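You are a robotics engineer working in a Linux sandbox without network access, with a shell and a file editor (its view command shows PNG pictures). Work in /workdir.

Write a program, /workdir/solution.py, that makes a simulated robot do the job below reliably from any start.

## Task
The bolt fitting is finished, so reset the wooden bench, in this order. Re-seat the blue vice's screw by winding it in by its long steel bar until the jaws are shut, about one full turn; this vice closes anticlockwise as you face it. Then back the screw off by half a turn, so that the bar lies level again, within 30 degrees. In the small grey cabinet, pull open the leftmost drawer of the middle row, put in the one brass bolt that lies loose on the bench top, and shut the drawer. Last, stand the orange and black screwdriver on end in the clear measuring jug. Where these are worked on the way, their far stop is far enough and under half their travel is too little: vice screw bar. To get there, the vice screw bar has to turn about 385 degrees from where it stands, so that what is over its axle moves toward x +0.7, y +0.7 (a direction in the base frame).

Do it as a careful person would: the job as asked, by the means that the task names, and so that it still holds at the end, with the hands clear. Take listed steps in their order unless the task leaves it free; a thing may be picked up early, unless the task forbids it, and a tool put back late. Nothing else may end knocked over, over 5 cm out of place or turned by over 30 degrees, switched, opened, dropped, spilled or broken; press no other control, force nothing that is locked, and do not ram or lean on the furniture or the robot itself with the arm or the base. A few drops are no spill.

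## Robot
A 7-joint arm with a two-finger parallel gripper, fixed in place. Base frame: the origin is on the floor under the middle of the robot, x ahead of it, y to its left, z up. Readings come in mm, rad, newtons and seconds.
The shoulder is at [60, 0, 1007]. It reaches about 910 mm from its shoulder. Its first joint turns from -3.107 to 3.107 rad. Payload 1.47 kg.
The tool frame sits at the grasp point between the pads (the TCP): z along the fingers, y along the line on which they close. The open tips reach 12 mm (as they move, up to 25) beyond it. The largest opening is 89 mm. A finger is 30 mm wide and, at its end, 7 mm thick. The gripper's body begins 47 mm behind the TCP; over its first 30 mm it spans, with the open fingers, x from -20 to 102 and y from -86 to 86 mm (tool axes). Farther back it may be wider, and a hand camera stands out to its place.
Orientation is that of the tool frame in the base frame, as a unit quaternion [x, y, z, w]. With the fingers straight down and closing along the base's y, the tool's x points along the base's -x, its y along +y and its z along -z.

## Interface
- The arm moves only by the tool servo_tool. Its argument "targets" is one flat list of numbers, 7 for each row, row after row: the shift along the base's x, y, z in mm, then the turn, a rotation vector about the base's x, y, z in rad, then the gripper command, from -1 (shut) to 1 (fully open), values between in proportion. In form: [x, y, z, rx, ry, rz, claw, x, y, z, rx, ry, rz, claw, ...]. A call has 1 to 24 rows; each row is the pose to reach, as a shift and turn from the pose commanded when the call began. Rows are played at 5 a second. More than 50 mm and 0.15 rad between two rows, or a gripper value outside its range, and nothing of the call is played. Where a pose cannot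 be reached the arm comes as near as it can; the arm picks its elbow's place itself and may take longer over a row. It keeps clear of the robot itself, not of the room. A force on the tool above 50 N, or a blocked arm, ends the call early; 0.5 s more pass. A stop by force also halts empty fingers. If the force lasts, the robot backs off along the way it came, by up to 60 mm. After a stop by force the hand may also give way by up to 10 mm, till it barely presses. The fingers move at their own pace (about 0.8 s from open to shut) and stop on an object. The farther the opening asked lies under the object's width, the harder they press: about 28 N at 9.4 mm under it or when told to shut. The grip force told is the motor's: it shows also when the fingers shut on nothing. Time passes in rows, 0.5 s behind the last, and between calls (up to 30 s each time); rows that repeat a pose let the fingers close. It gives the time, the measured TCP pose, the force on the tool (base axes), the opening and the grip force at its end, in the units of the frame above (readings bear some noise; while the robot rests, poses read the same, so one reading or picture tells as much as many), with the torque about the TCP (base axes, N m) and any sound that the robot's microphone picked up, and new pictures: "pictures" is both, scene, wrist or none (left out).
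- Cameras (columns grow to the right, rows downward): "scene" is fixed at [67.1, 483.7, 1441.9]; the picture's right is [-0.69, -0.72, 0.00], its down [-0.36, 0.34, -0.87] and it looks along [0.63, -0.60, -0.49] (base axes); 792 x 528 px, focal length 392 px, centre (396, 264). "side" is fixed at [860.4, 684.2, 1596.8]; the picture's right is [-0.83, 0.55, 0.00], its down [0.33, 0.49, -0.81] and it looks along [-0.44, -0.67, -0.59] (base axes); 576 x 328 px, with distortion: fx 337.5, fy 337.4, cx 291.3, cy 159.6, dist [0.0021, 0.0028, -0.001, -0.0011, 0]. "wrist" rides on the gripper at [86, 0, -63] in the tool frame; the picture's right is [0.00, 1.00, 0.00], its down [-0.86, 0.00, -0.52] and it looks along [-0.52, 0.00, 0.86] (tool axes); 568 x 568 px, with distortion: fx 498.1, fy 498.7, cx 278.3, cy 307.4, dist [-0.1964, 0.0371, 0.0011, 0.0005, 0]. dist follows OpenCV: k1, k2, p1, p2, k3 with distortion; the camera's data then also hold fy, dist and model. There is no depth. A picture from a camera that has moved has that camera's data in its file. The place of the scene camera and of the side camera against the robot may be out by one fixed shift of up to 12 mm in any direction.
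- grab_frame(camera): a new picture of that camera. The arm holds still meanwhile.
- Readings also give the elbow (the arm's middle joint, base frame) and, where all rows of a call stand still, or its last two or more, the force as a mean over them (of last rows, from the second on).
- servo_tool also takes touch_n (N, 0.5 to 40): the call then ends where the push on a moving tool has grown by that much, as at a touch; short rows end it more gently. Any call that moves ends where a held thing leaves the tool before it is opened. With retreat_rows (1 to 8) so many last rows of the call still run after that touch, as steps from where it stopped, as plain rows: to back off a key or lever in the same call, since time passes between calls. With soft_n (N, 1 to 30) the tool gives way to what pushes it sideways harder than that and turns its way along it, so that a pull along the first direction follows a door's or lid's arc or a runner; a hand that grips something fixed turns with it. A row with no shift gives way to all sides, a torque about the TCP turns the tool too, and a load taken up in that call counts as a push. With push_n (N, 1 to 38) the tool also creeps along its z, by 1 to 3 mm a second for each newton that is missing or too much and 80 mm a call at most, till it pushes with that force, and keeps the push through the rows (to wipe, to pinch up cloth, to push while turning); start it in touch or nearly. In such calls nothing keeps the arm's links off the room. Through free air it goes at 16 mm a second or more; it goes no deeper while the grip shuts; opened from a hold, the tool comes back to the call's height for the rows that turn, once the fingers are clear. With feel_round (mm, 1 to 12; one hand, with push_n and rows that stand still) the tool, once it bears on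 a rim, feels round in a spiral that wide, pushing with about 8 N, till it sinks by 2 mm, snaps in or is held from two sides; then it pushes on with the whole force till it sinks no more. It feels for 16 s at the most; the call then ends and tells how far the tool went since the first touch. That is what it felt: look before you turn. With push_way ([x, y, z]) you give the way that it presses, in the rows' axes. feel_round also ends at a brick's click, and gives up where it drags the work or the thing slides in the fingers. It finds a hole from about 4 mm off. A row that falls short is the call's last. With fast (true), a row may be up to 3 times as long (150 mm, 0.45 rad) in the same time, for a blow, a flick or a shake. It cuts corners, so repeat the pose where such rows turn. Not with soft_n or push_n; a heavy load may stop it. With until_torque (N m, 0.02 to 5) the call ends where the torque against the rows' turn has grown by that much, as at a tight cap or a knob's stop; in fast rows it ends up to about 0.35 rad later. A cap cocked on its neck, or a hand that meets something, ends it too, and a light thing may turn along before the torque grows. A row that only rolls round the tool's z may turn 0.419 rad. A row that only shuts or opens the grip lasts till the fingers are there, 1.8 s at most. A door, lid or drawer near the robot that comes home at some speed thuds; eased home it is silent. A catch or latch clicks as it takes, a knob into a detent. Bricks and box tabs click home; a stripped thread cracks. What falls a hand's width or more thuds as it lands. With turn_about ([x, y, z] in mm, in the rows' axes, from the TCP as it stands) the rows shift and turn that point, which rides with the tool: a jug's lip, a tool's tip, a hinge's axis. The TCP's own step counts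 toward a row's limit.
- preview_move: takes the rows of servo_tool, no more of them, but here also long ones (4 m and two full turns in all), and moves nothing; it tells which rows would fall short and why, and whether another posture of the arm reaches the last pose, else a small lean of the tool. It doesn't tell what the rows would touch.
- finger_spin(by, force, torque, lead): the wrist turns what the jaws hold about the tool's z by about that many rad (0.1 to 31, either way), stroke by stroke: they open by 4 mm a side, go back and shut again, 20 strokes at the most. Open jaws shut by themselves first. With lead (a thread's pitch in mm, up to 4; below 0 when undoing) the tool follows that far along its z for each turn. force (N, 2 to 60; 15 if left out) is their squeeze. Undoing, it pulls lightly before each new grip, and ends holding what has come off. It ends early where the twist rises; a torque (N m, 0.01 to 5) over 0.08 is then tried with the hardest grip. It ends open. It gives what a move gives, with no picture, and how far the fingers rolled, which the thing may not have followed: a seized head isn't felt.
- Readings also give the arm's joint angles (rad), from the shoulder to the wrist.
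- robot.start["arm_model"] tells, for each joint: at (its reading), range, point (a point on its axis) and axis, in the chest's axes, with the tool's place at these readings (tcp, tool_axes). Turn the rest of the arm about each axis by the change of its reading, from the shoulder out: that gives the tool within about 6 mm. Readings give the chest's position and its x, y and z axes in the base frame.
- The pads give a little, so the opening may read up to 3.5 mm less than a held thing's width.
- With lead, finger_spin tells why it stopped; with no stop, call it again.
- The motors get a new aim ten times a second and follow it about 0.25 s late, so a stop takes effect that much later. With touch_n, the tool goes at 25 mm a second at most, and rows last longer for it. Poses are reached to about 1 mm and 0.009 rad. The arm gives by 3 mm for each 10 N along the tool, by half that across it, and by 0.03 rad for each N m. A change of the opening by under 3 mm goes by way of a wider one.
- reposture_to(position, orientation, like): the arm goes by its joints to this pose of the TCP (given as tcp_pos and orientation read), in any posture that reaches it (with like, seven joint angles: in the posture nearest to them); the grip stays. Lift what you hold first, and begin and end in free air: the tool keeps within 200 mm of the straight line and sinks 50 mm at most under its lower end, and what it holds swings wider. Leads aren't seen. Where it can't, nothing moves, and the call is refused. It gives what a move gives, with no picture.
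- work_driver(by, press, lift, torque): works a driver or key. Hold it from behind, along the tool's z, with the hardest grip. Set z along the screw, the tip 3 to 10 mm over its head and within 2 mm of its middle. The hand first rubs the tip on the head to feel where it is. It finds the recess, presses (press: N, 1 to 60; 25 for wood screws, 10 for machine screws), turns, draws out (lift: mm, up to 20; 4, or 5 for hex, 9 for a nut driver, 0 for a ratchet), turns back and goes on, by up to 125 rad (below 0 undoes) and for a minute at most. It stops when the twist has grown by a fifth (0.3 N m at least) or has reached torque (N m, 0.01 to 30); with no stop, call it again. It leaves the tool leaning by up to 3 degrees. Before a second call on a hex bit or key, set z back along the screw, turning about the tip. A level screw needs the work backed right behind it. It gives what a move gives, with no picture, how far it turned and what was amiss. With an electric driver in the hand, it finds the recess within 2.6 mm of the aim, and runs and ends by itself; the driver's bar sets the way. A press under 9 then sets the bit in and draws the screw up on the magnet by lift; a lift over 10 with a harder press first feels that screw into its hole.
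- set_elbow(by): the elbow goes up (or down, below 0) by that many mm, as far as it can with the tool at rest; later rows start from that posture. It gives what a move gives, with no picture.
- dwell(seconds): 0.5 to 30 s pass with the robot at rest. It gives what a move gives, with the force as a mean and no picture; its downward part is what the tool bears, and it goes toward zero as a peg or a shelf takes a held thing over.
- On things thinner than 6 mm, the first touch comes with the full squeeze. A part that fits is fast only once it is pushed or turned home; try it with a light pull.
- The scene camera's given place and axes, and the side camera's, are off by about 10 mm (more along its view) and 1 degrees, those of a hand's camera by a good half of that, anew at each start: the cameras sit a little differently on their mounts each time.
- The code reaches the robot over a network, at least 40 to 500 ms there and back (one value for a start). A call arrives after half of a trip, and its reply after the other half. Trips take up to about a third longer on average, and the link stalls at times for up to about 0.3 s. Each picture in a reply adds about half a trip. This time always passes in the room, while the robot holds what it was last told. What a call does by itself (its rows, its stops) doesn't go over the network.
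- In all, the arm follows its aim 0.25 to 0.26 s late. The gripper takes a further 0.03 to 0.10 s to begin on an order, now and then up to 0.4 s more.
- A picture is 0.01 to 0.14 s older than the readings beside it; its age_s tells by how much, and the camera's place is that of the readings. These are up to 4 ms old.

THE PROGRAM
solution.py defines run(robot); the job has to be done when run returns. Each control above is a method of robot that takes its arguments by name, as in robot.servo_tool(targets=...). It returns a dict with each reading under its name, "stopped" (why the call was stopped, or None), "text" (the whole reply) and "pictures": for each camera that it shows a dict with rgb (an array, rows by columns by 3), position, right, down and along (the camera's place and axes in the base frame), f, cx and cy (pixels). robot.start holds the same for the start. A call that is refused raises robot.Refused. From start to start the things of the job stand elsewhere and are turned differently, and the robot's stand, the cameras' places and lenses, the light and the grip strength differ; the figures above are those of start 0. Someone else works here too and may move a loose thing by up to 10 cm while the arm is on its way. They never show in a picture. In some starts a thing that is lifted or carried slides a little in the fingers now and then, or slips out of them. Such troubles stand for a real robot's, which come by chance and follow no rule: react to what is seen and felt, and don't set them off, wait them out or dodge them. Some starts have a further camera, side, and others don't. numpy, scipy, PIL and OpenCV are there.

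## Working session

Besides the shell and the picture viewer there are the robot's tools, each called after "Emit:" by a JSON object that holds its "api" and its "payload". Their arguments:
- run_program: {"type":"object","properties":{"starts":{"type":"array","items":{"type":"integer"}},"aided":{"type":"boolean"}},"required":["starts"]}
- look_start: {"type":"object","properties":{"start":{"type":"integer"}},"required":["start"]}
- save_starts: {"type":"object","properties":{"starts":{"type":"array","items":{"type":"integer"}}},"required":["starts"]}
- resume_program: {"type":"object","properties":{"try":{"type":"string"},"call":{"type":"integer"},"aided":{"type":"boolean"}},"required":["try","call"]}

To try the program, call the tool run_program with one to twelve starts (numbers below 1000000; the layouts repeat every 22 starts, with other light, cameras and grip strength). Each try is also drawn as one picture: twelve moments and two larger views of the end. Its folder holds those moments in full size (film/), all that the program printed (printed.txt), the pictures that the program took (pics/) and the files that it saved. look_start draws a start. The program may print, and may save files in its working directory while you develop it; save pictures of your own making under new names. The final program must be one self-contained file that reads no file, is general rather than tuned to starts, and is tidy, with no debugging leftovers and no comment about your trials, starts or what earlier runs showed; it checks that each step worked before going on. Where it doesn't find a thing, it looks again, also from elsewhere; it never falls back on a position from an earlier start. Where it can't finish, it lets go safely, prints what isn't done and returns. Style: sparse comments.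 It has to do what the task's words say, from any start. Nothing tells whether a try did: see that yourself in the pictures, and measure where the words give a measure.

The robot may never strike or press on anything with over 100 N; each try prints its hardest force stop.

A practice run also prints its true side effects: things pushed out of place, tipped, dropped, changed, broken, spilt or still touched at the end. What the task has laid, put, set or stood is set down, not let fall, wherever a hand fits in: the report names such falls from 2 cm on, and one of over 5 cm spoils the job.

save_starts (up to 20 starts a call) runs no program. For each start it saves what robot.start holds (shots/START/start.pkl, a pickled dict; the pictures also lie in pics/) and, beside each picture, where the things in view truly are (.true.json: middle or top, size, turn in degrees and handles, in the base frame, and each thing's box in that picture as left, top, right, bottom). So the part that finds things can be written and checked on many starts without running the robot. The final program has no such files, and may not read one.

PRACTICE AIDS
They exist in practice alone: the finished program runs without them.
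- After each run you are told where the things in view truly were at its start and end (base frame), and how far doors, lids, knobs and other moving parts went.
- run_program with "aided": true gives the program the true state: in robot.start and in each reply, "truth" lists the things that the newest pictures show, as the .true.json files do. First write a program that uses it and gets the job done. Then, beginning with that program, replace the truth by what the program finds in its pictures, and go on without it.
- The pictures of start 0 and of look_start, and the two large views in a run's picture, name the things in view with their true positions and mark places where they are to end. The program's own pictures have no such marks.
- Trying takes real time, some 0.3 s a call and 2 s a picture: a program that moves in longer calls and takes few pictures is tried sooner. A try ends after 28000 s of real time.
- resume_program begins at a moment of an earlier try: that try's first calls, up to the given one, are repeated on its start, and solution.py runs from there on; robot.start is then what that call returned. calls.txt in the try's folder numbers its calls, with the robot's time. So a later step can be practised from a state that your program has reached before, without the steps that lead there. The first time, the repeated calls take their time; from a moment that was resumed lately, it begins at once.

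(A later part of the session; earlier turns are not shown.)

```bash
cd /workdir && wc -l src/*.py && cat src/f_job.py
```

```text
   81 src/a_head.py
  381 src/b_motion.py
  204 src/c_camera.py
  302 src/d_things.py
  205 src/e_scene.py
  577 src/f_job.py
 1750 total


# ---------------------------------------------------------------- the vice

class ViceWork:
    """The shut fingers push the bar round like a peg. Angles run anticlockwise from the right, as one faces the vice."""
    RADIUS, DEPTH, WIND = 56.0, 17.0, 385.0

    def __init__(self, arm, scene):
        self.arm, self.scene, self.vice = arm, scene, scene.vice

    def peg(self, rot, angle, wound, out=0.0):
        a = np.radians(angle)
        crossing = self.vice.at(BAR_X + SCREW_PITCH * wound / 360, -self.RADIUS * np.cos(a),
                                SCREW_HEIGHT + self.RADIUS * np.sin(a))
        return crossing + rot[:, 2] * (self.DEPTH - tip_reach(0) - out), rot

    def options(self, angle):
        vice, hand = self.vice, hand_spheres(0)
        for yaw, pitch, roll in product((0, 10, -10, 17, -17, 24, -24, 30, -30), (0, 12), (0, 90, -90)):
            rot = turn(UP, yaw) @ turn(vice.y, pitch) @ turn(vice.x, roll) @ axes_from(vice.x, UP)
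            poses = [self.peg(rot, angle, 0, 70)] + [self.peg(rot, angle + a, 0) for a in range(0, 361, 45)]
            yield Option(poses, abs(yaw) / 25 + pitch / 30 + abs(roll) / 200, hand[hand[:, 2] < -15], half=7 if roll else 15)

    def enter(self, angle, wound):
        """Puts the peg in beside the bar; gives the tool's axes and the peg's lag behind a level bar."""
        self.arm.grip(0.0)
        option = self.arm.reach(self.options(angle), "the vice's bar", margin=2)
        rot = option.poses[0][1]
        if not self.arm.line(*self.peg(rot, angle, wound), touch_n=6):
            self.arm.line(*option.poses[0])
            raise Trouble("the fingers met something on the way in beside the bar")
        return rot, np.degrees(np.arcsin((option.half + 4.5) / self.RADIUS))

    def circle(self, rot, start, end, wound, force):
        """Moves the peg round and gives the angle that it got to; wound gives the screw's turn for a peg angle."""
        arm, angles = self.arm, np.linspace(start, end, int(abs(end - start) // 10) + 2)[1:]
        for part in np.array_split(angles, len(angles) // 16 + 1):
            arm.follow([self.peg(rot, a, wound(a)) for a in part], touch_n=force)
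            if arm.stopped:
                _, y, z = self.vice.local(arm.pos + rot[:, 2] * (tip_reach(0) - self.DEPTH))
                return part.mean() + wrap(np.degrees(np.arctan2(z - SCREW_HEIGHT, -y)) - part.mean(), 360)
        return end

    def leave(self, rot, angle, away, wound):
        angle = self.circle(rot, angle, angle + away, lambda a: wound, 15)
        self.arm.line(*self.peg(rot, angle, wound, 70))

    def read_bar(self):
        views = []
        for aside, pitch in ((0, 22), (-20, 40), (20, 10)):
            views += self.scene.look_at(self.vice.at(BAR_X, 0, SCREW_HEIGHT), self.vice.yaw + np.radians(aside), pitch, 300)
            angle, clearness = bar_angle(views, self.vice) if views else (0, 0)
            note("bar", angle, clearness)
            if clearness > 2.5:
                return angle
        raise Trouble("the vice's bar can't be made out")

    def wind_in(self):
        first = 180 - self.read_bar()
        self.rot, self.lag = self.enter(first - 65, 0)

        def wound(angle):
            return np.clip(angle + self.lag - first, 0, self.WIND)

        expected, self.angle = first + self.WIND - self.lag, first - 65
        for force in (14, 24):
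            self.angle = self.circle(self.rot, self.angle, expected + 50, wound, force)
            note("stop", self.angle, expected, self.arm.force)
            if self.angle > expected - 15:
                break
        if not self.arm.stopped or abs(self.angle - expected) > 35:
            self.leave(self.rot, self.angle, -20, wound(self.angle))
            raise Trouble("the jaws didn't come to a stop after about one turn")

    def back_off(self):
        end, left = self.angle + 2 * self.lag - 362, self.WIND - 180
        angle = self.circle(self.rot, self.angle, end, lambda a: left + np.clip(a - end, 0, 180), 30)
        self.leave(self.rot, angle, 25, left)
        if abs(angle - end) > 45:
            raise Trouble("the screw doesn't turn back")
        for _ in range(3):
            tilt = self.read_bar()
            if abs(tilt) < 14:
                return
            rot, lag = self.enter(90 - tilt, left)
            angle = self.circle(rot, 90 - tilt, 90 + np.sign(tilt) * (90 - lag), lambda a: left, 20)
            self.leave(rot, angle, -25 * np.sign(tilt), left)
        raise Trouble("the bar doesn't lie level")


# ---------------------------------------------------------------- the drawer

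class DrawerWork:
    OPENING, PULL = 72.0, 120.0

    def __init__(self, arm, scene):
        self.arm, self.scene, self.cabinet = arm, scene, scene.cabinet
        self.out, self.home = 0.0, None

    def options(self, pulling):
        cabinet = self.cabinet
        for tilt, camera in ((15, 1), (8, 1), (22, 1), (15, -1), (28, -1), (40, -1)):
            rot, t = turn(cabinet.y, tilt) @ axes_from(cabinet.x, UP * camera), np.radians(tilt)
            face = cabinet.at(-15 * np.sin(t), DRAWER_Y, TAB_HEIGHT - 8 * np.tan(t)) - rot[:, 2] * tip_reach(self.OPENING)
            outs = (self.out + 45, 20) + ((self.PULL + 45,) if pulling else ())
            yield Option([(face - cabinet.x * out, rot) for out in outs], abs(tilt - 15) / 20 + (camera < 0),
                         hand_spheres(self.OPENING), face=face)

    def press_home(self, pulling):
        """Presses on the drawer's front, a finger on each side of the tab; gives how far short of shut it stopped."""
        arm = self.arm
        arm.grip(self.OPENING)
        with suppress(Missing):
            self.scene.locate("jug")
        option = arm.reach(self.options(pulling), "the drawer", margin=2, without=("drawer",))
        arm.line(option.face + self.cabinet.x * 10, step=12, touch_n=7)
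        note("face", (option.face - arm.pos) @ self.cabinet.x, arm.force, arm.stopped)
        return (option.face - arm.pos) @ self.cabinet.x if arm.stopped else -np.inf

    def note_out(self, out):
        self.out = max(out, 0.0)
        low, high = (-self.out - 16, DRAWER_Y - 46, DRAWER_FLOOR - 4), (0, DRAWER_Y + 46, DRAWER_TOP)
        self.arm.room.things["drawer"] = Box(self.cabinet, low, high)
        self.scene.screens["drawer"] = self.cabinet.at(corners(low, high))

    def open(self):
        arm, outward = self.arm, -self.cabinet.x
        for _ in range(4):
            self.home = self.press_home(pulling=True)
            self.note_out(0.0)
            if abs(self.home) < 9:
                arm.shift(outward * (tip_reach(TAB_WIDTH) - tip_reach(self.OPENING) + 3))
                start = arm.pos
                with suppress(Slipped):
                    if arm.seize(TAB_WIDTH - 6, TAB_WIDTH + 4):
                        note("tab", arm.width, arm.force)
                        arm.shift(outward * self.PULL, step=12, touch_n=25)
                self.note_out((arm.pos - start) @ outward)
                note("pulled", self.out, arm.width, arm.force)
            done = arm.held and self.out > self.PULL - 12
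            arm.grip(self.OPENING)
            arm.shift(outward * 40)
            if done:
                return
        raise Trouble("the drawer doesn't come open")

    def shut(self):
        for _ in range(3):
            short = self.press_home(pulling=False) - self.home
            self.arm.shift(-self.cabinet.x * 50)
            self.note_out(short)
            if abs(short) < 3:
                return
        raise Trouble("the drawer doesn't go home")


# ---------------------------------------------------------------- loose things

class Fetching:
    """Picks up one loose thing. Where the hand has no room for a proper grip, it first slides the thing clear."""
    name = shape = spine = opening = None

    def __init__(self, arm, scene):
        self.arm, self.scene = arm, scene
        self.grip = self.taken_from = None

    def tool_at(self, place):
        return place.at(self.grip[0]), place.axes @ self.grip[1]

    def approach(self, place):
        """Goes over the thing; tells whether for a proper grip or only for a hold."""
        self.arm.grip(self.opening)
        with suppress(Blocked):
            return self.arm.reach(self.grips(place), "the " + self.name, margin=7, without=(self.name,)), True
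        return self.arm.reach(self.holds(place), "the " + self.name, margin=3, without=(self.name,), clutter=12), False

    def pick(self):
        """Finds the thing afresh, looks once more from just above it, shuts the fingers on it and lifts it."""
        arm, scene = self.arm, self.scene
        for _ in range(8):
            place, views = scene.locate(self.name)
            scene.recheck("jug", views)
            option, proper = self.approach(place)
            arm.grip(option.opening)
            seen, share = self.shape.fit(scene.screened(scene.snap()), place, 2, 0.05)
            turned = seen.yaw - place.yaw
            note("seen", seen.origin - place.origin, np.degrees(turned), round(share, 2))
            if share < 0.15 or np.linalg.norm(seen.origin - place.origin) > 8 or abs(turned) > 0.15:
                continue
            swing = turn(UP, np.degrees(turned))
            above, down = ((seen.origin + swing @ (p - place.origin), swing @ r) for p, r in option.poses)
            arm.line(*above)
            if self.descend(option, *down) and arm.seize(*option.widths, option.widths[0] if option.widths[0] > 40 else 0):
                note("held", arm.width, arm.force)
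                self.grip, self.taken_from = (seen.local(arm.pos), seen.axes.T @ arm.rot), seen
                arm.room.things.pop(self.name, None)
                with suppress(Slipped):
                    if proper:
                        arm.carry(self, seen.at(self.spine[:, :3]), self.spine[:, 3])
                        arm.shift(UP * 8)
                        arm.line((above[0] + down[0]) / 2)
                        return
                    if not self.slide_clear(seen):
                        self.let_go(option.opening)
                        raise Blocked("the %s is hemmed in" % self.name)
            note("not lifted", arm.width, arm.force)
            self.let_go(option.opening)
        raise Blocked("the %s can't be gripped" % self.name)

    def let_go(self, opening):
        arm = self.arm
        arm.load = ()
        arm.grip(opening)
        arm.shift(-arm.rot[:, 2] * 80)

    def roominess(self, place):
        """The gap round the hand's body for a proper grip on the thing at this place."""
        if self.scene.bench.local(place.at(self.spine[:, :3]))[:, 0].min() < 40:
            return 0.0
        grip = next(self.grips(place))
        return hand_clearance(self.arm.room, *grip.poses[1], grip.hand[grip.hand[:, 4] == 0])

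    def clutter(self, *places):
        """The share of the bench under the thing at these places that didn't look bare."""
        under = np.array([place.at(self.spine[:, :3] * [1, 1, 0]) for place in places])
        return 1 - seen_mean(self.scene.overview, on_wood, under[..., None, :] + CIRCLE[::4] * 20, otherwise=0.7).mean()

    def slides(self, place):
        for lead, way, far, yaw in product((0, 70), CIRCLE[::2], (60, 110, 170), (0, 45, -45)):
            first = Place(place.at(lead, 0, 0), place.yaw)
            *passed, end = (Place(first.origin + way * far * k, place.yaw + np.radians(yaw) * k) for k in (0.4, 0.7, 1))
            room = self.roominess(end)
            if room > 12:
                cost = (lead + far + abs(yaw)) / 100 + max(40 - room, 0) / 15 + 8 * self.clutter(*passed, end)
                yield Option([self.tool_at(p) for p in (place, first, end)], cost, self.arm.hand, place=end)

    def slide_clear(self, place):
        arm, centres = self.arm, place.at(self.spine[:, :3])
        free = np.min([thing.distance(centres) for thing in arm.room.things.values()], axis=0)
        arm.carry(self, centres, np.minimum(self.spine[:, 3], free - 4))
        for option in arm.choose(self.slides(place), margin=0.5, seeds=(), clutter=12)[:1]:
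            note("slide", option.cost, option.gap, option.place.origin - place.origin)
            for pos, rot in option.poses:
                if not arm.line(pos + UP, rot, step=12, swing=0.06, touch_n=6):
                    break
            shortfall = arm.pos + UP * (option.poses[-1][0][2] - arm.pos[2]) - option.poses[-1][0]
            self.scene.remember(self.name, Place(option.place.origin + shortfall, option.place.yaw))
            return True
        return False

    def set_down(self, places, **room_options):
        """Lays what is held at the best of these places, each given with its cost."""
        arm, options = self.arm, []
        for place, cost in places:
            pos, rot = self.tool_at(place)
            options.append(Option([(pos - rot[:, 2] * 60, rot), (pos + UP * 8, rot)], cost, arm.hand, place=place))
        option = arm.reach(options, "a place for the " + self.name, **room_options)
        if arm.line(*option.poses[1], touch_n=4):
            arm.shift(-UP * 11, step=3, touch_n=3)
        self.let_go(arm.width + 15)
        self.scene.remember(self.name, option.place)

    def put_back(self):
        if np.linalg.norm(self.arm.pos - self.tool_at(self.taken_from)[0]) > 5:
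            self.set_down([(self.taken_from, 0)], margin=0)
        else:
            self.let_go(self.arm.width + 15)

    def move_aside(self, *keep_off):
        """Takes the thing to a bare part of the bench, away from these obstacles."""
        def places():
            for way, far, yaw in product(CIRCLE[::2], (100, 160, 220, 290), (0, 45, -45, 90, -90)):
                place = Place(self.taken_from.origin + way * far, self.taken_from.yaw + np.radians(yaw))
                if self.roominess(place) > 20 and min(t.distance(place.at(self.spine[:, :3])).min() for t in keep_off) > 70:
                    yield place, (far + abs(yaw)) / 150 + 10 * self.clutter(place)

        try:
            self.pick()
            self.set_down(places(), margin=8, extra=keep_off)
        except Slipped:
            self.lost()

    def lost(self):
        """After a slip, the thing is first looked for under the hand."""
        note("slipped", self.arm.pos)
        spot = np.clip(self.scene.bench.local(self.arm.tip)[:2], self.scene.low + 50, self.scene.high - 50)
        self.scene.loose[self.name] = Place(self.scene.bench.at(*spot, 0), 0)


class BoltWork(Fetching):
    name, shape, opening = "bolt", BOLT, 30.0
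    spine = np.array([(x, 0, 4, 6) for x in (-20, 0, 20)], float)

    def __init__(self, arm, scene, drawer, driver):
        super().__init__(arm, scene)
        self.drawer, self.driver, self.cabinet = drawer, driver, scene.cabinet

    def pinches(self, bolt, skew, pitch, offset, opening, widths, cost):
        """The fingers' lowest corners come down offset from the bolt's middle; a negative pitch raises the camera."""
        for flip in (0, 180):
            along = heading(bolt.yaw + np.radians(flip + skew))
            rot = turn(np.cross(UP, along), pitch) @ axes_from(-UP, along)
            down = bolt.origin + np.sign(pitch) * (along * offset - rot[:, 0] * 15) - rot[:, 2] * tip_reach(opening)
            poses = [(down - rot[:, 2] * 90, rot), (down, rot)]
            yield Option(poses, cost, hand_spheres(opening), opening=opening, widths=widths)

    def grips(self, bolt):
        for skew, pitch in product((0, 18, -18), (0, 7, -7, 13, -13)):
            yield from self.pinches(bolt, skew, pitch, 4, 26 + abs(skew) / 3, (3, 12), abs(skew) / 12 + abs(pitch) / 10)

    def holds(self, bolt):
        """Slanting in along the bolt, or else lightly from end to end."""
        for skew, pitch, offset in product((0, 15, -15, 30, -30, 48, -48), (0, 22, -22, -35, -45, -55, -62), (3, 12)):
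            if abs(skew) <= 30 or pitch < -30:
                cost = (abs(skew) + offset + abs(pitch)) / 25
                yield from self.pinches(bolt, skew, pitch, offset, 20 + abs(skew) / 3.5, (3, 12), cost)
        for pitch in (0, 12, -12, 20, -20, 27, -27):
            yield from self.pinches(bolt, 90, pitch, 0, 66.0, (46, 55), 2.5 + abs(pitch) / 8)

    def descend(self, option, pos, rot):
        """The fingertips feel for the bench and shut just over it."""
        arm = self.arm
        if arm.line(pos - rot[:, 2] * 10, rot, touch_n=4):
            arm.line(pos - UP * 8, step=3, touch_n=3)
        note("bench", arm.pos[2] - pos[2], arm.force)
        if not arm.stopped or abs(arm.pos[2] - pos[2]) > 5:
            return False
        arm.shift(UP * 0.5 - rot[:, 2] * (tip_reach(option.widths[0] + 3) - tip_reach(option.opening)))
        return True

    def places(self, spare):
        """Down into the drawer, with so much room to its front wall."""
        cabinet, load, hand = self.cabinet, self.arm.load, self.arm.hand
        spot = cabinet.at((load[:, 0] + load[:, 3]).max() + spare - self.drawer.out, DRAWER_Y, DRAWER_FLOOR)
        for yaw, pitch in product((0, 8, -8, 16, -16), (0, 7, 14)):
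            rot = turn(UP, yaw) @ turn(cabinet.y, -pitch) @ axes_from(-UP, -cabinet.x)
            poses = [(spot + UP * height - rot[:, 2] * tip_reach(6), rot) for height in (125, 25)]
            yield Option(poses, abs(yaw) / 12 + pitch / 12, hand)

    def lay_in_drawer(self):
        arm = self.arm
        for spare in (13, 24, 6):
            above, down = arm.reach(self.places(spare), "the open drawer", margin=3, without=("drawer",)).poses
            with suppress(Slipped):
                if arm.line(down[0] + UP * 15, step=20, touch_n=4):
                    arm.line(down[0] - UP * 25, step=4, touch_n=3)
                note("over floor", self.cabinet.local(arm.tip)[2] - DRAWER_FLOOR, arm.force)
                if self.cabinet.local(arm.tip)[2] < DRAWER_FLOOR + 45:
                    arm.shift(UP * 1.5)
                    arm.grip(13.0)
                    arm.load = ()
            arm.line(*above)
            if not arm.held:
                return
        raise Trouble("the fingers don't get down into the drawer")

    def brass_in_drawer(self):
        """How many square millimetres of brass show on the drawer's floor."""
        cabinet, out = self.cabinet, self.drawer.out
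        self.arm.grip(MAX_OPENING)
        views = self.scene.look_at(cabinet.at(-out / 2, DRAWER_Y, DRAWER_FLOOR), cabinet.yaw, 75, 330)
        floor = cabinet.at(grid(np.arange(4 - out, 20), DRAWER_Y + np.arange(-41, 42), [DRAWER_FLOOR + 4]))
        return float((seen_mean(views, brass, floor) > 0).sum()) if views else np.nan

    def make_room(self):
        """Parts the bolt from the screwdriver or, with the drawer shut meanwhile, gets it out from under that."""
        bolt, driver = self.scene.loose.get("bolt"), self.arm.room.things.get("screwdriver")
        drawer = Box(self.cabinet, (-self.drawer.out - 16, DRAWER_Y - 46, 0), (0, DRAWER_Y + 46, DRAWER_TOP))
        note("make room", bolt and self.cabinet.local(bolt.origin))
        if bolt and driver and driver.distance(bolt.origin) < 35:
            with suppress(Blocked):
                return self.driver.move_aside(drawer, Cloud(bolt.at(self.spine[:, :3]), 20))
        if self.arm.held:
            self.driver.put_back()
        self.drawer.shut()
        self.move_aside(drawer)
        self.drawer.open()

    def stow(self):
        """Done when more brass shows in the drawer, or when the bolt was let go in there and is gone from the bench."""
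        before, laid, rescues = self.brass_in_drawer(), False, 0
        for _ in range(8):
            try:
                self.pick()
                self.lay_in_drawer()
                laid = True
            except Slipped:
                self.lost()
                laid = False
            except (Missing, Blocked) as error:
                if laid and isinstance(error, Missing):
                    return
                if self.arm.held or rescues == 3:
                    raise
                self.make_room()
                laid, rescues = False, rescues + 1
                continue
            after = self.brass_in_drawer()
            note("brass", before, after)
            if after > before + 80:
                return
        raise Trouble("the bolt doesn't show in the drawer")


class DriverWork(Fetching):
    name, shape, spine, opening = "screwdriver", DRIVER, DRIVER_SPINE, 58.0
    TIP_OFFSET, LEAN = 25.0, 8.5

    def pinch(self, driver, at, tilt, lean, camera, opening, widths, cost):
        rot = turn(driver.y, -tilt) @ turn(driver.x, lean) @ axes_from(-UP, -camera * driver.x)
        tips = np.array([(x, side * (w / 2 + 7), tip_reach(w))
                         for x, side, w in product((-15, 15), (-1, 1), (opening, widths[0]))])
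        down = driver.at(at, 0, DRIVER_AXIS) + rot[:, 2] * (2.5 - DRIVER_AXIS - (tips @ rot[2]).min()) / rot[2, 2]
        poses = [(down - rot[:, 2] * 100, rot), (down, rot)]
        return Option(poses, cost, hand_spheres(opening), opening=opening, widths=widths)

    def grips(self, driver):
        """The fingers take the handle's end and slant toward the tip, the camera behind them."""
        for tilt, at, lean, opening in product((12, 20, 5, 28), (-72, -64, -78), (0, 9, -9), (58.0, 48.0)):
            cost = abs(tilt - 12) / 12 + abs(at + 72) / 10 + abs(lean) / 8 + (58 - opening) / 12
            yield self.pinch(driver, at, tilt, lean, 1, opening, (26, 37), cost)

    def holds(self, driver):
        """By the shaft."""
        for at, tilt, lean, camera in product((30, 55, 78), (0, 18, -18, 32, -32), (0, 14, -14, 26, -26), (1, -1)):
            yield self.pinch(driver, at, tilt, lean, camera, 24.0, (2.5, 10), at / 60 + abs(tilt) / 20 + abs(lean) / 12)

    def descend(self, option, pos, rot):
        return self.arm.line(pos, rot, step=20, touch_n=4) or self.arm.pos[2] - pos[2] < 3

    def upright(self, tip, lean, facing):
        """The tool's pose for the tip at this point and the shaft leaning by this vector, in degrees."""
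        pos, rot = self.grip
        axes = axes_from(-heading(facing), -UP)
        axes = Rotation.from_rotvec(np.radians(np.cross(UP, lean))).as_matrix() @ axes
        return tip + axes @ (pos - [DRIVER_TIP, 0, DRIVER_AXIS]), axes @ rot

    def insertions(self, jug, slants):
        """Each begins with the handle slanting ahead, so that the camera looks down past it at the jug."""
        spot, level = jug.at(-self.TIP_OFFSET, 0, JUG_FLOOR), jug.at(0, 0, JUG_HEIGHT + 22)
        hands = {wider: hand_spheres(self.arm.width + wider, self.arm.load) for wider in (26, 12)}
        for aside, (back, first) in product((0, 15, -15, 30, -30, 45, -45, 65, -65), ((255, 42), (200, 52), (120, 10))):
            facing = bearing(jug.origin - self.scene.axis) + np.radians(aside)
            ahead = heading(facing)
            start = self.upright(level - ahead * back, ahead * first, facing)
            down = [self.upright(spot + UP * 12, ahead * 0, facing), self.upright(spot + UP * 4, -jug.x * 3, facing)]
            for toward, slant, offset in slants:
                way = heading(facing + np.radians(toward))
                entry = [self.upright(level + way * offset, way * slant, facing)]
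                if slant > 15:
                    entry.append(self.upright(level - way * 20 - UP * 85, way * slant * 0.55, facing))
                for wider, hand in hands.items():
                    cost = abs(aside) / 40 + slant / 15 + (255 - back) / 80 + (26 - wider) / 14
                    yield Option([start] + entry + down, cost, hand, facing=facing, spot=spot, wider=wider)

    def face_jug(self, jug):
        """The screwdriver is to go in upright or, where something hangs over the jug, slanting in under it."""
        room = dict(margin=4, without=("jug", "spout"), extra=[Cone(jug.origin, JUG_FOOT, JUG_RIM, JUG_HEIGHT, hollow=True)])
        with suppress(Blocked):
            return self.arm.reach(self.insertions(jug, [(0, 0, 0), (0, 15, -22), (180, 12, 20)]), "the jug", **room)
        slants = list(product((180, 135, -135, 90, -90), (25, 42), [25]))
        return self.arm.reach(self.insertions(jug, slants), "the jug", **room)

    def insert(self, option, jug, trusted):
        """Lowers the tip to the jug's floor and leans the handle into the spout, or else comes out again."""
        arm, passed, low = self.arm, [option.poses[0]], option.poses[-2]
        for pose in option.poses[1:-1]:
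            if not arm.line(*pose, step=20, touch_n=2.5):
                break
            passed.append(pose)
        else:
            arm.shift(-UP * 35, step=3, touch_n=2)
        height = arm.pos[2] - low[0][2] + 12
        note("floor", height, arm.force, arm.stopped)
        if arm.stopped and len(passed) >= len(option.poses) - 2 and -20 < height < 24 and (trusted or self.within(jug)):
            arm.line(*self.upright(option.spot + UP * (height + 0.5), -jug.x * self.LEAN, option.facing), swing=0.04)
            return True
        for pose in reversed(passed):
            arm.line(*pose, step=15)
        return False

    def release(self, option):
        arm = self.arm
        arm.grip(arm.width + option.wider)
        arm.load = ()
        arm.shift(-arm.rot[:, 2] * 60 + UP * 10, step=15)

    def within(self, jug):
        contrast = outline_contrast(self.scene.snap(), jug)
        note("within", round(contrast, 2))
        return contrast > 0.45

    def stand_in_jug(self):
        scene, trusted = self.scene, False
        for _ in range(6):
            jug = scene.loose["jug"]
            option = self.face_jug(jug)
            seen = scene.recheck("jug", scene.snap())
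            there = trusted if seen is None else np.linalg.norm(seen.origin - jug.origin) < 8
            try:
                inside = there and self.insert(option, jug, trusted)
            except Slipped:
                self.release(option)
                raise
            if inside:
                self.release(option)
                scene.loose["jug"] = jug
                return
            trusted = np.linalg.norm(scene.locate("jug")[0].origin - jug.origin) < 8
        raise Trouble("the screwdriver doesn't go into the jug")

    def stands(self):
        scene, jug, views = self.scene, self.scene.loose["jug"], []
        self.arm.room.things["standing"] = Cone(jug.origin + UP * 130, 65, 100, 85)
        for aside, pitch in ((-20, 45), (25, 30), (0, 60)):
            views += scene.look_at(jug.at(0, 0, 150), bearing(jug.origin - scene.axis) + np.radians(aside), pitch, 400)
            butt = butt_over(views, jug) if len(views) > 1 else None
            if butt is not None:
                note("stands", jug.local(butt))
                return True
        return False

    def stand(self):
        for _ in range(6):
            self.arm.room.things.pop("standing", None)
            self.scene.locate("jug")
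            try:
                self.pick()
                self.stand_in_jug()
            except Slipped:
                self.lost()
            if self.stands():
                return
        raise Trouble("the screwdriver doesn't show standing in the jug")


# ---------------------------------------------------------------- the job

class Job:
    STEPS = ["winding the vice shut", "backing its screw off", "opening the drawer", "putting the bolt in",
             "shutting the drawer", "standing the screwdriver in the jug"]

    def __init__(self, robot):
        self.arm = Arm(robot, Room())
        self.scene = Scene(self.arm)
        self.done = 0

    def work(self):
        arm, scene = self.arm, self.scene
        scene.survey()
        vice, drawer, driver = ViceWork(arm, scene), DrawerWork(arm, scene), DriverWork(arm, scene)
        bolt = BoltWork(arm, scene, drawer, driver)
        for step in (vice.wind_in, vice.back_off, drawer.open, bolt.stow, drawer.shut, driver.stand):
            step()
            self.done += 1

    def let_go(self):
        """Puts back what is carried and takes the hand away."""
        arm, scene = self.arm, self.scene
        if arm.held and len(arm.load):
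            arm.carrier.put_back()
        elif arm.held:
            arm.grip(arm.width + 15)
        if scene.bench is not None:
            scene.look_at(scene.bench.at(150, (scene.low + scene.high)[1] / 2, 0), scene.bench.yaw, 70, 520)


def run(robot):
    job = Job(robot)
    try:
        job.work()
        print("Done: the bench is reset.")
    except Exception as error:
        print("Stopped: %s. Not done: %s." % (error, "; ".join(Job.STEPS[job.done:])))
        with suppress(Exception):
            job.let_go()
```

```bash
cd /workdir && cat src/a_head.py src/b_motion.py
```

```text
"""Resets the wooden bench: vice screw, brass bolt into its drawer, screwdriver into the jug."""
from contextlib import suppress
from copy import copy
from itertools import combinations, product

import cv2
import numpy as np
from scipy.optimize import least_squares, minimize
from scipy.sparse.csgraph import dijkstra
from scipy.spatial import cKDTree
from scipy.spatial.transform import Rotation

UP = np.array([0.0, 0.0, 1.0])
FINE_CIRCLE = np.array([(np.cos(a), np.sin(a), 0.0) for a in np.radians(np.arange(0, 360, 3))])
CIRCLE = FINE_CIRCLE[::5]


class Trouble(Exception):
    """A step can't be done or didn't work."""


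class Blocked(Trouble):
    """The arm has no clear way there."""


class Missing(Trouble):
    """A loose thing shows nowhere on the bench."""


class Slipped(Trouble):
    """What the fingers held has left them."""


def unit(v):
    v = np.asarray(v, float)
    return v / np.linalg.norm(v, axis=-1, keepdims=True)


def heading(angle):
    return np.array([np.cos(angle), np.sin(angle), 0.0])


def bearing(v):
    return np.arctan2(v[1], v[0])


def wrap(angle, period=2 * np.pi):
    return (angle + period / 2) % period - period / 2


def turn(axis, degrees):
    return Rotation.from_rotvec(unit(axis) * np.radians(degrees)).as_matrix()


def axes_from(z, x):
    z = unit(z)
    x = unit(x - z * (x @ z))
    return np.column_stack([x, np.cross(z, x), z])


def between(start, end, step, swing):
    """Evenly spaced poses after start, up to and including end."""
    (p0, r0), (p1, r1) = start, end
    w = Rotation.from_matrix(r1 @ r0.T).as_rotvec()
    n = int(max(1, np.ceil(np.linalg.norm(p1 - p0) / step), np.ceil(np.linalg.norm(w) / swing)))
    return [(p0 + (p1 - p0) * k / n, Rotation.from_rotvec(w * k / n).as_matrix() @ r0) for k in range(1, n + 1)]


class Place:
    """An upright frame: x into the thing as one faces it, y to the left, z up."""

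    def __init__(self, origin, yaw):
        self.origin, self.yaw = np.asarray(origin, float), float(yaw)
        self.x, self.y = heading(yaw), heading(yaw + np.pi / 2)
        self.axes = np.column_stack([self.x, self.y, UP])

    def at(self, *local):
        return self.origin + np.asarray(local[0] if len(local) == 1 else local, float) @ self.axes.T

    def local(self, points):
        return (points - self.origin) @ self.axes


# ---------------------------------------------------------------- room model

class Box:
    def __init__(self, place, low, high):
        self.place = place
        self.middle, self.half = (np.add(low, high)) / 2, np.subtract(high, low) / 2

    def distance(self, points):
        d = np.abs(self.place.local(points) - self.middle) - self.half
        return np.linalg.norm(np.maximum(d, 0), axis=-1) + np.minimum(d.max(axis=-1), 0)


class Cloud:
    def __init__(self, points, radius):
        self.tree, self.radius = cKDTree(points), radius

    def distance(self, points):
        return np.minimum(self.tree.query(points, distance_upper_bound=170)[0], 170) - self.radius


class Cone:
    """An upright tapered vessel, solid or as its wall alone."""

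    def __init__(self, foot, low_radius, high_radius, height, hollow=False):
        self.foot, self.hollow = foot, hollow
        self.start, self.side = np.array([low_radius, 0.0]), np.array([high_radius - low_radius, height])

    def distance(self, points):
        d = points - self.foot
        flat = np.stack([np.hypot(d[..., 0], d[..., 1]), d[..., 2]], -1) - self.start
        share = np.clip(flat @ self.side / (self.side @ self.side), 0, 1)
        off = flat - share[..., None] * self.side
        wall = np.linalg.norm(off, axis=-1)
        if self.hollow:
            return wall
        return np.where(off[..., 0] < 0, np.maximum(flat[..., 1] - self.side[1], -wall), wall)


class Beyond:
    """All that is farther from an upright axis than reach and lower than height."""

    def __init__(self, axis, reach, height):
        self.axis, self.reach, self.height = axis, reach, height

    def distance(self, points):
        return np.maximum(self.reach - np.linalg.norm((points - self.axis)[..., :2], axis=-1), points[..., 2] - self.height)


class Room:
    """Named obstacles. Fingers and held things may come down to the bench, the rest stays over its clutter."""

    def __init__(self):
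        self.things = {}
        self.bench = None

    def clearance(self, centres, radii, low_ok, without=(), extra=(), clutter=30.0):
        gap = np.full(centres.shape[:-1], 200.0)
        for thing in [t for name, t in self.things.items() if name not in without] + list(extra):
            gap = np.minimum(gap, thing.distance(centres) - radii)
        if self.bench is not None:
            lowered = centres - UP * np.where(low_ok, -12.0, clutter)[:, None]
            gap = np.minimum(gap, self.bench.distance(lowered) - radii)
        return gap.min(axis=-1)


# ---------------------------------------------------------------- the robot's shape and kinematics

MAX_OPENING = 89.0
MAST = np.array([-100.0, 170.0])
CAMERA_AT = np.array([86.0, 0.0, -63.0])
CAMERA_AXES = axes_from([-0.5167, 0.0, 0.8562], np.array([0.0, 1.0, 0.0]))


def tip_reach(opening):
    """How far the fingertips reach beyond the TCP."""
    return np.sqrt(55.0 ** 2 - (opening / 2 - 8.2) ** 2) - 30.0


def fingers(opening):
    """Each finger as spheres in the tool frame: x, y, z, radius."""
    h, tip = opening / 2, tip_reach(opening)
    rows = [(0, 24 + 0.9 * h, -39 - 0.3 * h, 12), (0, h + 8, tip - 50, 12)]
    for x in (-10, 10):
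        rows += [(x, h + 4, tip - 5, 5), (x * 0.8, h + 7, tip - 18, 7), (x * 0.8, h + 7, tip - 34, 7)]
    return [np.array(rows) * [1, side, 1, 1] for side in (-1, 1)]


def hand_spheres(opening, load=()):
    """The hand and its load as spheres; a fifth number tells whether the sphere may come down to the bench."""
    rows = [(0, 0, -170, 45, 0), (0, 0, -210, 45, 0), (0, 0, -247, 55, 0), (0, 0, -77, 30, 0),
            (92, 0, -73, 21, 0), (65, 0, -100, 9, 0), (-38, 0, -95, 18, 0), (-38, 0, -120, 18, 0)]
    for s in (-1, 1):
        rows += [(0, s * 24, -77, 30, 0), (0, s * 18, -110, 36, 0), (0, s * 16, -140, 37, 0),
                 (0, s * (41 + 0.39 * opening), -48 - 0.225 * opening, 12, 0)]
    return np.array(rows + [(*row, 1) for part in (*fingers(opening), load) for row in part], float)


def hand_clearance(room, pos, rot, hand, **options):
    centres = pos[..., None, :] + np.einsum("...ij,kj->...ki", rot, hand[:, :3])
    return room.clearance(centres, hand[:, 3], hand[:, 4] > 0, **options)


class Kinematics:
    """Forward and inverse kinematics for many postures at once."""

    def __init__(self, start):
        model = start["arm_model"]
        origin, axes = np.array(start["chest position"], float), np.array(start["chest axes"], float).T
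        self.zero, self.limits = np.array(model["at"]), np.array(model["range"])
        self.points = np.array(model["point"]) @ axes.T + origin
        self.axes = unit(np.array(model["axis"]) @ axes.T)
        self.tcp, self.tool = axes @ model["tcp"] + origin, axes @ np.array(model["tool_axes"]).T
        self.skew = np.cross(self.axes[:, None, :], np.eye(3)).transpose(0, 2, 1)
        self.shoulder = self.points[1]
        self.low, self.high = self.limits[:, 0] + 0.1, self.limits[:, 1] - 0.1
        self.low[3], self.high[3] = 0.42, 2.95

    def forward(self, q):
        rot, shift = np.tile(np.eye(3), (len(q), 1, 1)), np.zeros((len(q), 3))
        points, axes = np.empty((len(q), 7, 3)), np.empty((len(q), 7, 3))
        for i, (k, d) in enumerate(zip(self.skew, (q - self.zero).T[..., None, None])):
            points[:, i], axes[:, i] = rot @ self.points[i] + shift, rot @ self.axes[i]
            rot = rot @ (np.eye(3) + np.sin(d) * k + (1 - np.cos(d)) * (k @ k))
            shift = points[:, i] - rot @ self.points[i]
        return rot @ self.tcp + shift, rot @ self.tool, points, axes

    def solve(self, pos, rot, q, steps, swivel=None):
        """Damped least squares; with swivel, the spare freedom goes to that third joint angle and off the limits."""
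        for step in range(steps + 1):
            p, r, points, axes = self.forward(q)
            error = np.hstack([(pos - p) / 300, Rotation.from_matrix(rot @ r.transpose(0, 2, 1)).as_rotvec()])
            if step == steps:
                return q, 300 * np.linalg.norm(error, axis=1)
            jac = np.concatenate([np.cross(axes, p[:, None] - points) / 300, axes], axis=2)
            inverse = jac @ np.linalg.inv(jac.transpose(0, 2, 1) @ jac + 1e-3 * np.eye(6))
            wish = np.zeros_like(q)
            if swivel is not None and step < steps - 6:
                wish = 0.8 * (np.maximum(self.low + 0.5 - q, 0) - np.maximum(q - self.high + 0.5, 0))
                wish[:, 2] += 0.3 * (swivel - q[:, 2])
            change = wish + np.einsum("nij,nj->ni", inverse, error - np.einsum("nij,ni->nj", jac, wish))
            change *= np.minimum(1, 0.5 / (np.abs(change).max(axis=1, keepdims=True) + 1e-9))
            q = np.clip(q + change, self.low, self.high)

    def strain(self, q):
        near = np.maximum(self.low + 0.4 - q, 0) + np.maximum(q - self.high + 0.4, 0)
        leaning_back = np.maximum(-0.5 - q[:, 1], 0)
        return 12 * (near ** 2).sum(axis=1) + 0.25 * q[:, 2] ** 2 + 0.08 * q[:, 4] ** 2 + 3 * leaning_back ** 2

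    def clearance(self, q, room, hand, **options):
        """Least gap of hand and arm to the room, and to the robot's own column, upper arm and mast."""
        pos, rot, p, a = self.forward(q)
        links = [(p[:, 4] + s * a[:, 5], 55) for s in (-40, 40)] + [(p[:, 4] - s * a[:, 4], 58) for s in (90, 180, 270)]
        links += [(p[:, 3] + s * a[:, 3], 62) for s in (-45, 45)] + [(p[:, 2], 65)]
        centres = np.concatenate([pos[:, None] + np.einsum("nij,kj->nki", rot, hand[:, :3]),
                                  np.stack([c for c, _ in links], 1)], 1)
        radii = np.r_[hand[:, 3], [r for _, r in links]]
        gap = room.clearance(centres, radii, np.r_[hand[:, 4] > 0, np.zeros(len(links), bool)], **options)
        mast = np.linalg.norm(centres[..., :2] - MAST, axis=-1) - 30 - np.clip(centres[..., 2] - 1380, 0, 100)
        gap = np.minimum(gap, (mast - radii).min(axis=1))
        outer = len(hand) + 2
        for end in (p[:, 2], np.broadcast_to(self.shoulder - UP * 300, pos.shape)):
            d, span = centres[:, :outer] - self.shoulder, (end - self.shoulder)[:, None]
            share = np.clip((d * span).sum(-1) / (span * span).sum(-1), 0, 1)
            off = np.linalg.norm(d - share[..., None] * span, axis=-1)
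            gap = np.minimum(gap, (off - 85 - radii[:outer]).min(axis=1))
        return gap


# ---------------------------------------------------------------- moving

class Option:
    """One way to do something: a run of tool poses, how much it is disliked, and notes for its user."""

    def __init__(self, poses, cost, hand, **notes):
        self.poses, self.cost, self.hand = poses, cost, hand
        self.__dict__.update(notes)


class Arm:
    POSTURES = [(swivel, q5, q6, q7) for q7 in (-1.8, 1.8) for swivel, q5, q6 in (
        (0, 0, 1.3), (0, 0, -0.6), (0, 1.5, 1.2), (0, -1.5, 1.2), (0.8, 0, 1.0), (-0.8, 0, 1.0))]
    STRIDE = np.array([0.65, 0.5, 0.5, 0.5, 0.55, 0.42, 0.8])

    def __init__(self, robot, room):
        self.robot, self.room = robot, room
        self.kin = Kinematics(robot.start)
        self.random = np.random.default_rng(0)
        self.opening = min(float(robot.start["width"]), MAX_OPENING)
        self.load, self.held, self.carrier = (), None, None
        self.take(robot.start)

    def take(self, reply, aim=None):
        self.reply, self.stopped = reply, reply["stopped"]
        self.pos, self.rot = np.array(reply["tcp_pos"], float), Rotation.from_quat(reply["orientation"]).as_matrix()
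        self.q, self.width = np.array(reply["joint angles"], float), float(reply["width"])
        self.force = np.array(reply["ft_force"], float)
        self.arrived = aim is not None and not self.stopped and np.linalg.norm(aim[0] - self.pos) < 5 \
            and Rotation.from_matrix(aim[1] @ self.rot.T).magnitude() < 0.05
        self.aim = aim if self.arrived else (self.pos, self.rot)
        if self.held:
            width = float(self.robot.dwell(seconds=0.8)["width"]) if self.stopped else self.width
            if width < 0.5 * self.held:
                self.load, self.held, self.width = (), None, width
                raise Slipped("what the fingers held has slipped out")

    @property
    def hand(self):
        return hand_spheres(max(self.width, 0.0), self.load)

    @property
    def tip(self):
        return self.pos + self.rot[:, 2] * tip_reach(self.width)

    def follow(self, poses, **options):
        """Plays the poses as rows; tells whether the last one was reached."""
        claw = float(np.clip(2 * self.opening / MAX_OPENING - 1, -1, 1))
        for first in range(0, len(poses), 24):
            part, (p0, r0) = poses[first:first + 24], self.aim
            rows = [[*(p - p0), *Rotation.from_matrix(r @ r0.T).as_rotvec(), claw] for p, r in part]
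            self.take(self.robot.servo_tool(targets=[float(v) for row in rows for v in row], **options), part[-1])
            if self.stopped:
                break
        return self.arrived

    def line(self, pos, rot=None, step=35.0, swing=0.12, **options):
        end = (np.asarray(pos, float), self.aim[1] if rot is None else rot)
        return self.follow(between(self.aim, end, step, swing), **options)

    def shift(self, by, **options):
        return self.line(self.aim[0] + by, **options)

    def grip(self, opening):
        self.opening, self.held = opening, None
        self.follow([self.aim])

    def seize(self, least, most, opening=0.0):
        """Shuts the fingers; tells whether they hold something of such a width."""
        self.grip(opening)
        self.held = self.width if least < self.width < most else None
        return self.held is not None

    def carry(self, carrier, centres, radii):
        self.carrier, self.load = carrier, np.column_stack([(centres - self.pos) @ self.rot, radii])

    def choose(self, options, margin=6.0, seeds=POSTURES, batch=24, most=144, **room_options):
        """The cheapest options that the arm can follow without touching anything, with a posture for each."""
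        kept = []
        for option in options:
            path = option.poses[:1]
            for pose in option.poses[1:]:
                path += between(path[-1], pose, 45.0, 0.3)
            option.path = np.array([p for p, _ in path]), np.array([r for _, r in path])
            option.gap = hand_clearance(self.room, *option.path, option.hand, **room_options).min()
            if option.gap >= margin:
                option.total = option.cost + 0.06 * max(0.0, 25 - option.gap)
                kept.append(option)
        kept = sorted(kept, key=lambda o: o.total)[:most]
        found = []
        for first in range(0, len(kept), batch):
            if found and kept[first].total + 0.4 > found[0].total:
                break
            found = sorted(found + self.postures(kept[first:first + batch], seeds, room_options), key=lambda o: o.total)
        return found

    def postures(self, options, seeds, room_options):
        kin, count = self.kin, max(len(o.path[0]) for o in options)
        owner = np.repeat(np.arange(len(options)), len(seeds) + 1)
        index = [np.minimum(np.arange(count), len(o.path[0]) - 1) for o in options]
        pos, rot = (np.array([o.path[part][i] for o, i in zip(options, index)])[owner] for part in (0, 1))
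        q = []
        for option in options:
            facing = bearing(option.path[0][0] - 150 * option.path[1][0][:, 2] - kin.shoulder)
            q += [self.q] + [(facing - s, 0.2, s, 1.5, q5, q6, q7) for s, q5, q6, q7 in seeds]
        q = np.clip(np.array(q, float), kin.low, kin.high)
        q, miss = kin.solve(pos[:, 0], rot[:, 0], q, 36, swivel=q[:, 2].copy())
        first, strain, alive = q.copy(), kin.strain(q), miss < 2
        trail = [first]
        for k in range(1, count):
            if alive.any():
                q[alive], miss[alive] = kin.solve(pos[alive, k], rot[alive, k], q[alive], 4)
            alive &= (miss < 2) & (np.abs(q - trail[-1]).max(axis=1) < 0.9)
            strain = np.maximum(strain, kin.strain(q))
            trail.append(q.copy())
        trail, found = np.array(trail), []
        cost = strain + 0.07 * np.abs(first - self.q).sum(axis=1)
        for n, option in enumerate(options):
            for i in sorted(np.flatnonzero(alive & (owner == n)), key=cost.__getitem__):
                gap = kin.clearance(trail[:len(option.path[0]), i], self.room, option.hand, **room_options).min()
                if gap >= min(option.gap, 15) - 3:
                    option.q, option.total = first[i], option.total + cost[i]
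                    found.append(option)
                    break
        return found

    def route(self, goal):
        """A clear run of postures to goal, from ever larger random roadmaps; a load keeps over the bench if it can."""
        kin, room, hand, ends = self.kin, self.room, self.hand, np.array([self.q, goal])
        tight = kin.clearance(ends, room, hand) - 3

        def spare(q):
            flat = q.reshape(-1, 7)
            needed = np.minimum(22, (tight + 50 * np.linalg.norm(flat[:, None] - ends, axis=-1)).min(axis=1))
            gap = kin.clearance(flat, room, hand) - needed
            if len(self.load) and count < 300:
                place = room.bench.place.local(kin.forward(np.vstack([ends, flat]))[0])
                gap = np.minimum(gap, place[2:, 0] - min(40, place[:2, 0].min() - 15))
                gap = np.minimum(gap, place[:2, 2].max() + 110 - place[2:, 2])
            return gap.reshape(q.shape[:-1])

        for count, spread in ((0, 0.0), (90, 0.4), (200, 0.6), (320, 0.8)):
            blend = np.clip(self.random.uniform(-0.2, 1.2, (count, 1)), 0, 1)
            scatter = spread * self.random.uniform(0.3, 1, (count, 1)) * self.random.normal(size=(count, 7))
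            nodes = np.vstack([ends, np.clip(self.q + blend * (goal - self.q) + scatter, kin.low, kin.high)])
            gaps = np.maximum(spare(nodes), np.r_[1, 1, np.full(count, -1)])
            nodes, toll = nodes[gaps > 0], 0.2 + 0.015 * np.maximum(30 - gaps[gaps > 0], 0)
            cost = np.linalg.norm(nodes[:, None] - nodes, axis=-1) + toll + toll[:, None]
            for end in (0, 1):
                blocked = (spare(np.linspace(nodes[end], nodes, 8)[1:]) < 0).any(axis=0)
                cost[end, blocked] = cost[blocked, end] = np.inf
            for _ in range(80):
                onward, path = dijkstra(cost, indices=1, return_predecessors=True)[1], [0]
                if onward[0] < 0:
                    break
                while path[-1] != 1:
                    path.append(onward[path[-1]])
                bad = [(a, b) for a, b in zip(path, path[1:]) if spare(joint_line(nodes[a], nodes[b])).min() < 0]
                if not bad:
                    return nodes[path]
                for a, b in bad:
                    cost[a, b] = cost[b, a] = np.inf
        return None

    def hop(self, q, pose=None, splits=2):
        """One short move by the joints, in halves if it is refused; tells whether the arm ends in that posture."""
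        pos, rot = pose or (part[0] for part in self.kin.forward(q[None])[:2])
        try:
            reply = self.robot.reposture_to(position=[float(v) for v in pos], like=[float(v) for v in q],
                                            orientation=[float(v) for v in Rotation.from_matrix(rot).as_quat()])
        except self.robot.Refused:
            note("refused")
            return splits > 0 and self.hop((self.q + q) / 2, None, splits - 1) and self.hop(q, pose, splits - 1)
        self.take(reply, (pos, rot))
        if self.stopped:
            raise Trouble("the arm was stopped on its way: " + self.stopped)
        return np.abs(self.q - q).max() < 0.45

    def travel(self, option):
        """Goes through free air to the option's first pose; only in short hops does the arm keep to the planned route."""
        for _ in range(4):
            route = self.route(option.q)
            if route is None:
                break
            stops = [q for start, end in zip(route, route[1:])
                     for q in np.linspace(start, end, int(np.abs((end - start) / self.STRIDE).max()) + 2)[1:]]
            if all(self.hop(q) for q in stops[:-1]) and self.hop(option.q, option.poses[0]):
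                return True
            note("replanning")
        return False

    def reach(self, options, what, margin=6.0, **room_options):
        """Goes to the start of the best of these options and returns it."""
        for option in self.choose(options, margin, **room_options)[:4]:
            if self.travel(option):
                return option
        raise Blocked("no clear way to " + what)


def joint_line(start, end):
    sweep = np.abs(end - start) @ [700, 700, 500, 550, 250, 300, 150]
    return np.linspace(start, end, int(sweep / 60) + 3)


def camera_pose(eye, target, roll=0.0):
    """The tool pose that aims the hand camera; roll 0 has the camera on the side away from the robot."""
    along = unit(target - eye)
    outward = unit(target * [1, 1, 0])
    down = turn(along, roll) @ unit(np.cross(along, np.cross(-UP - outward, along)))
    rot = np.column_stack([np.cross(down, along), down, along]) @ CAMERA_AXES.T
    return eye - rot @ CAMERA_AT, rot
```

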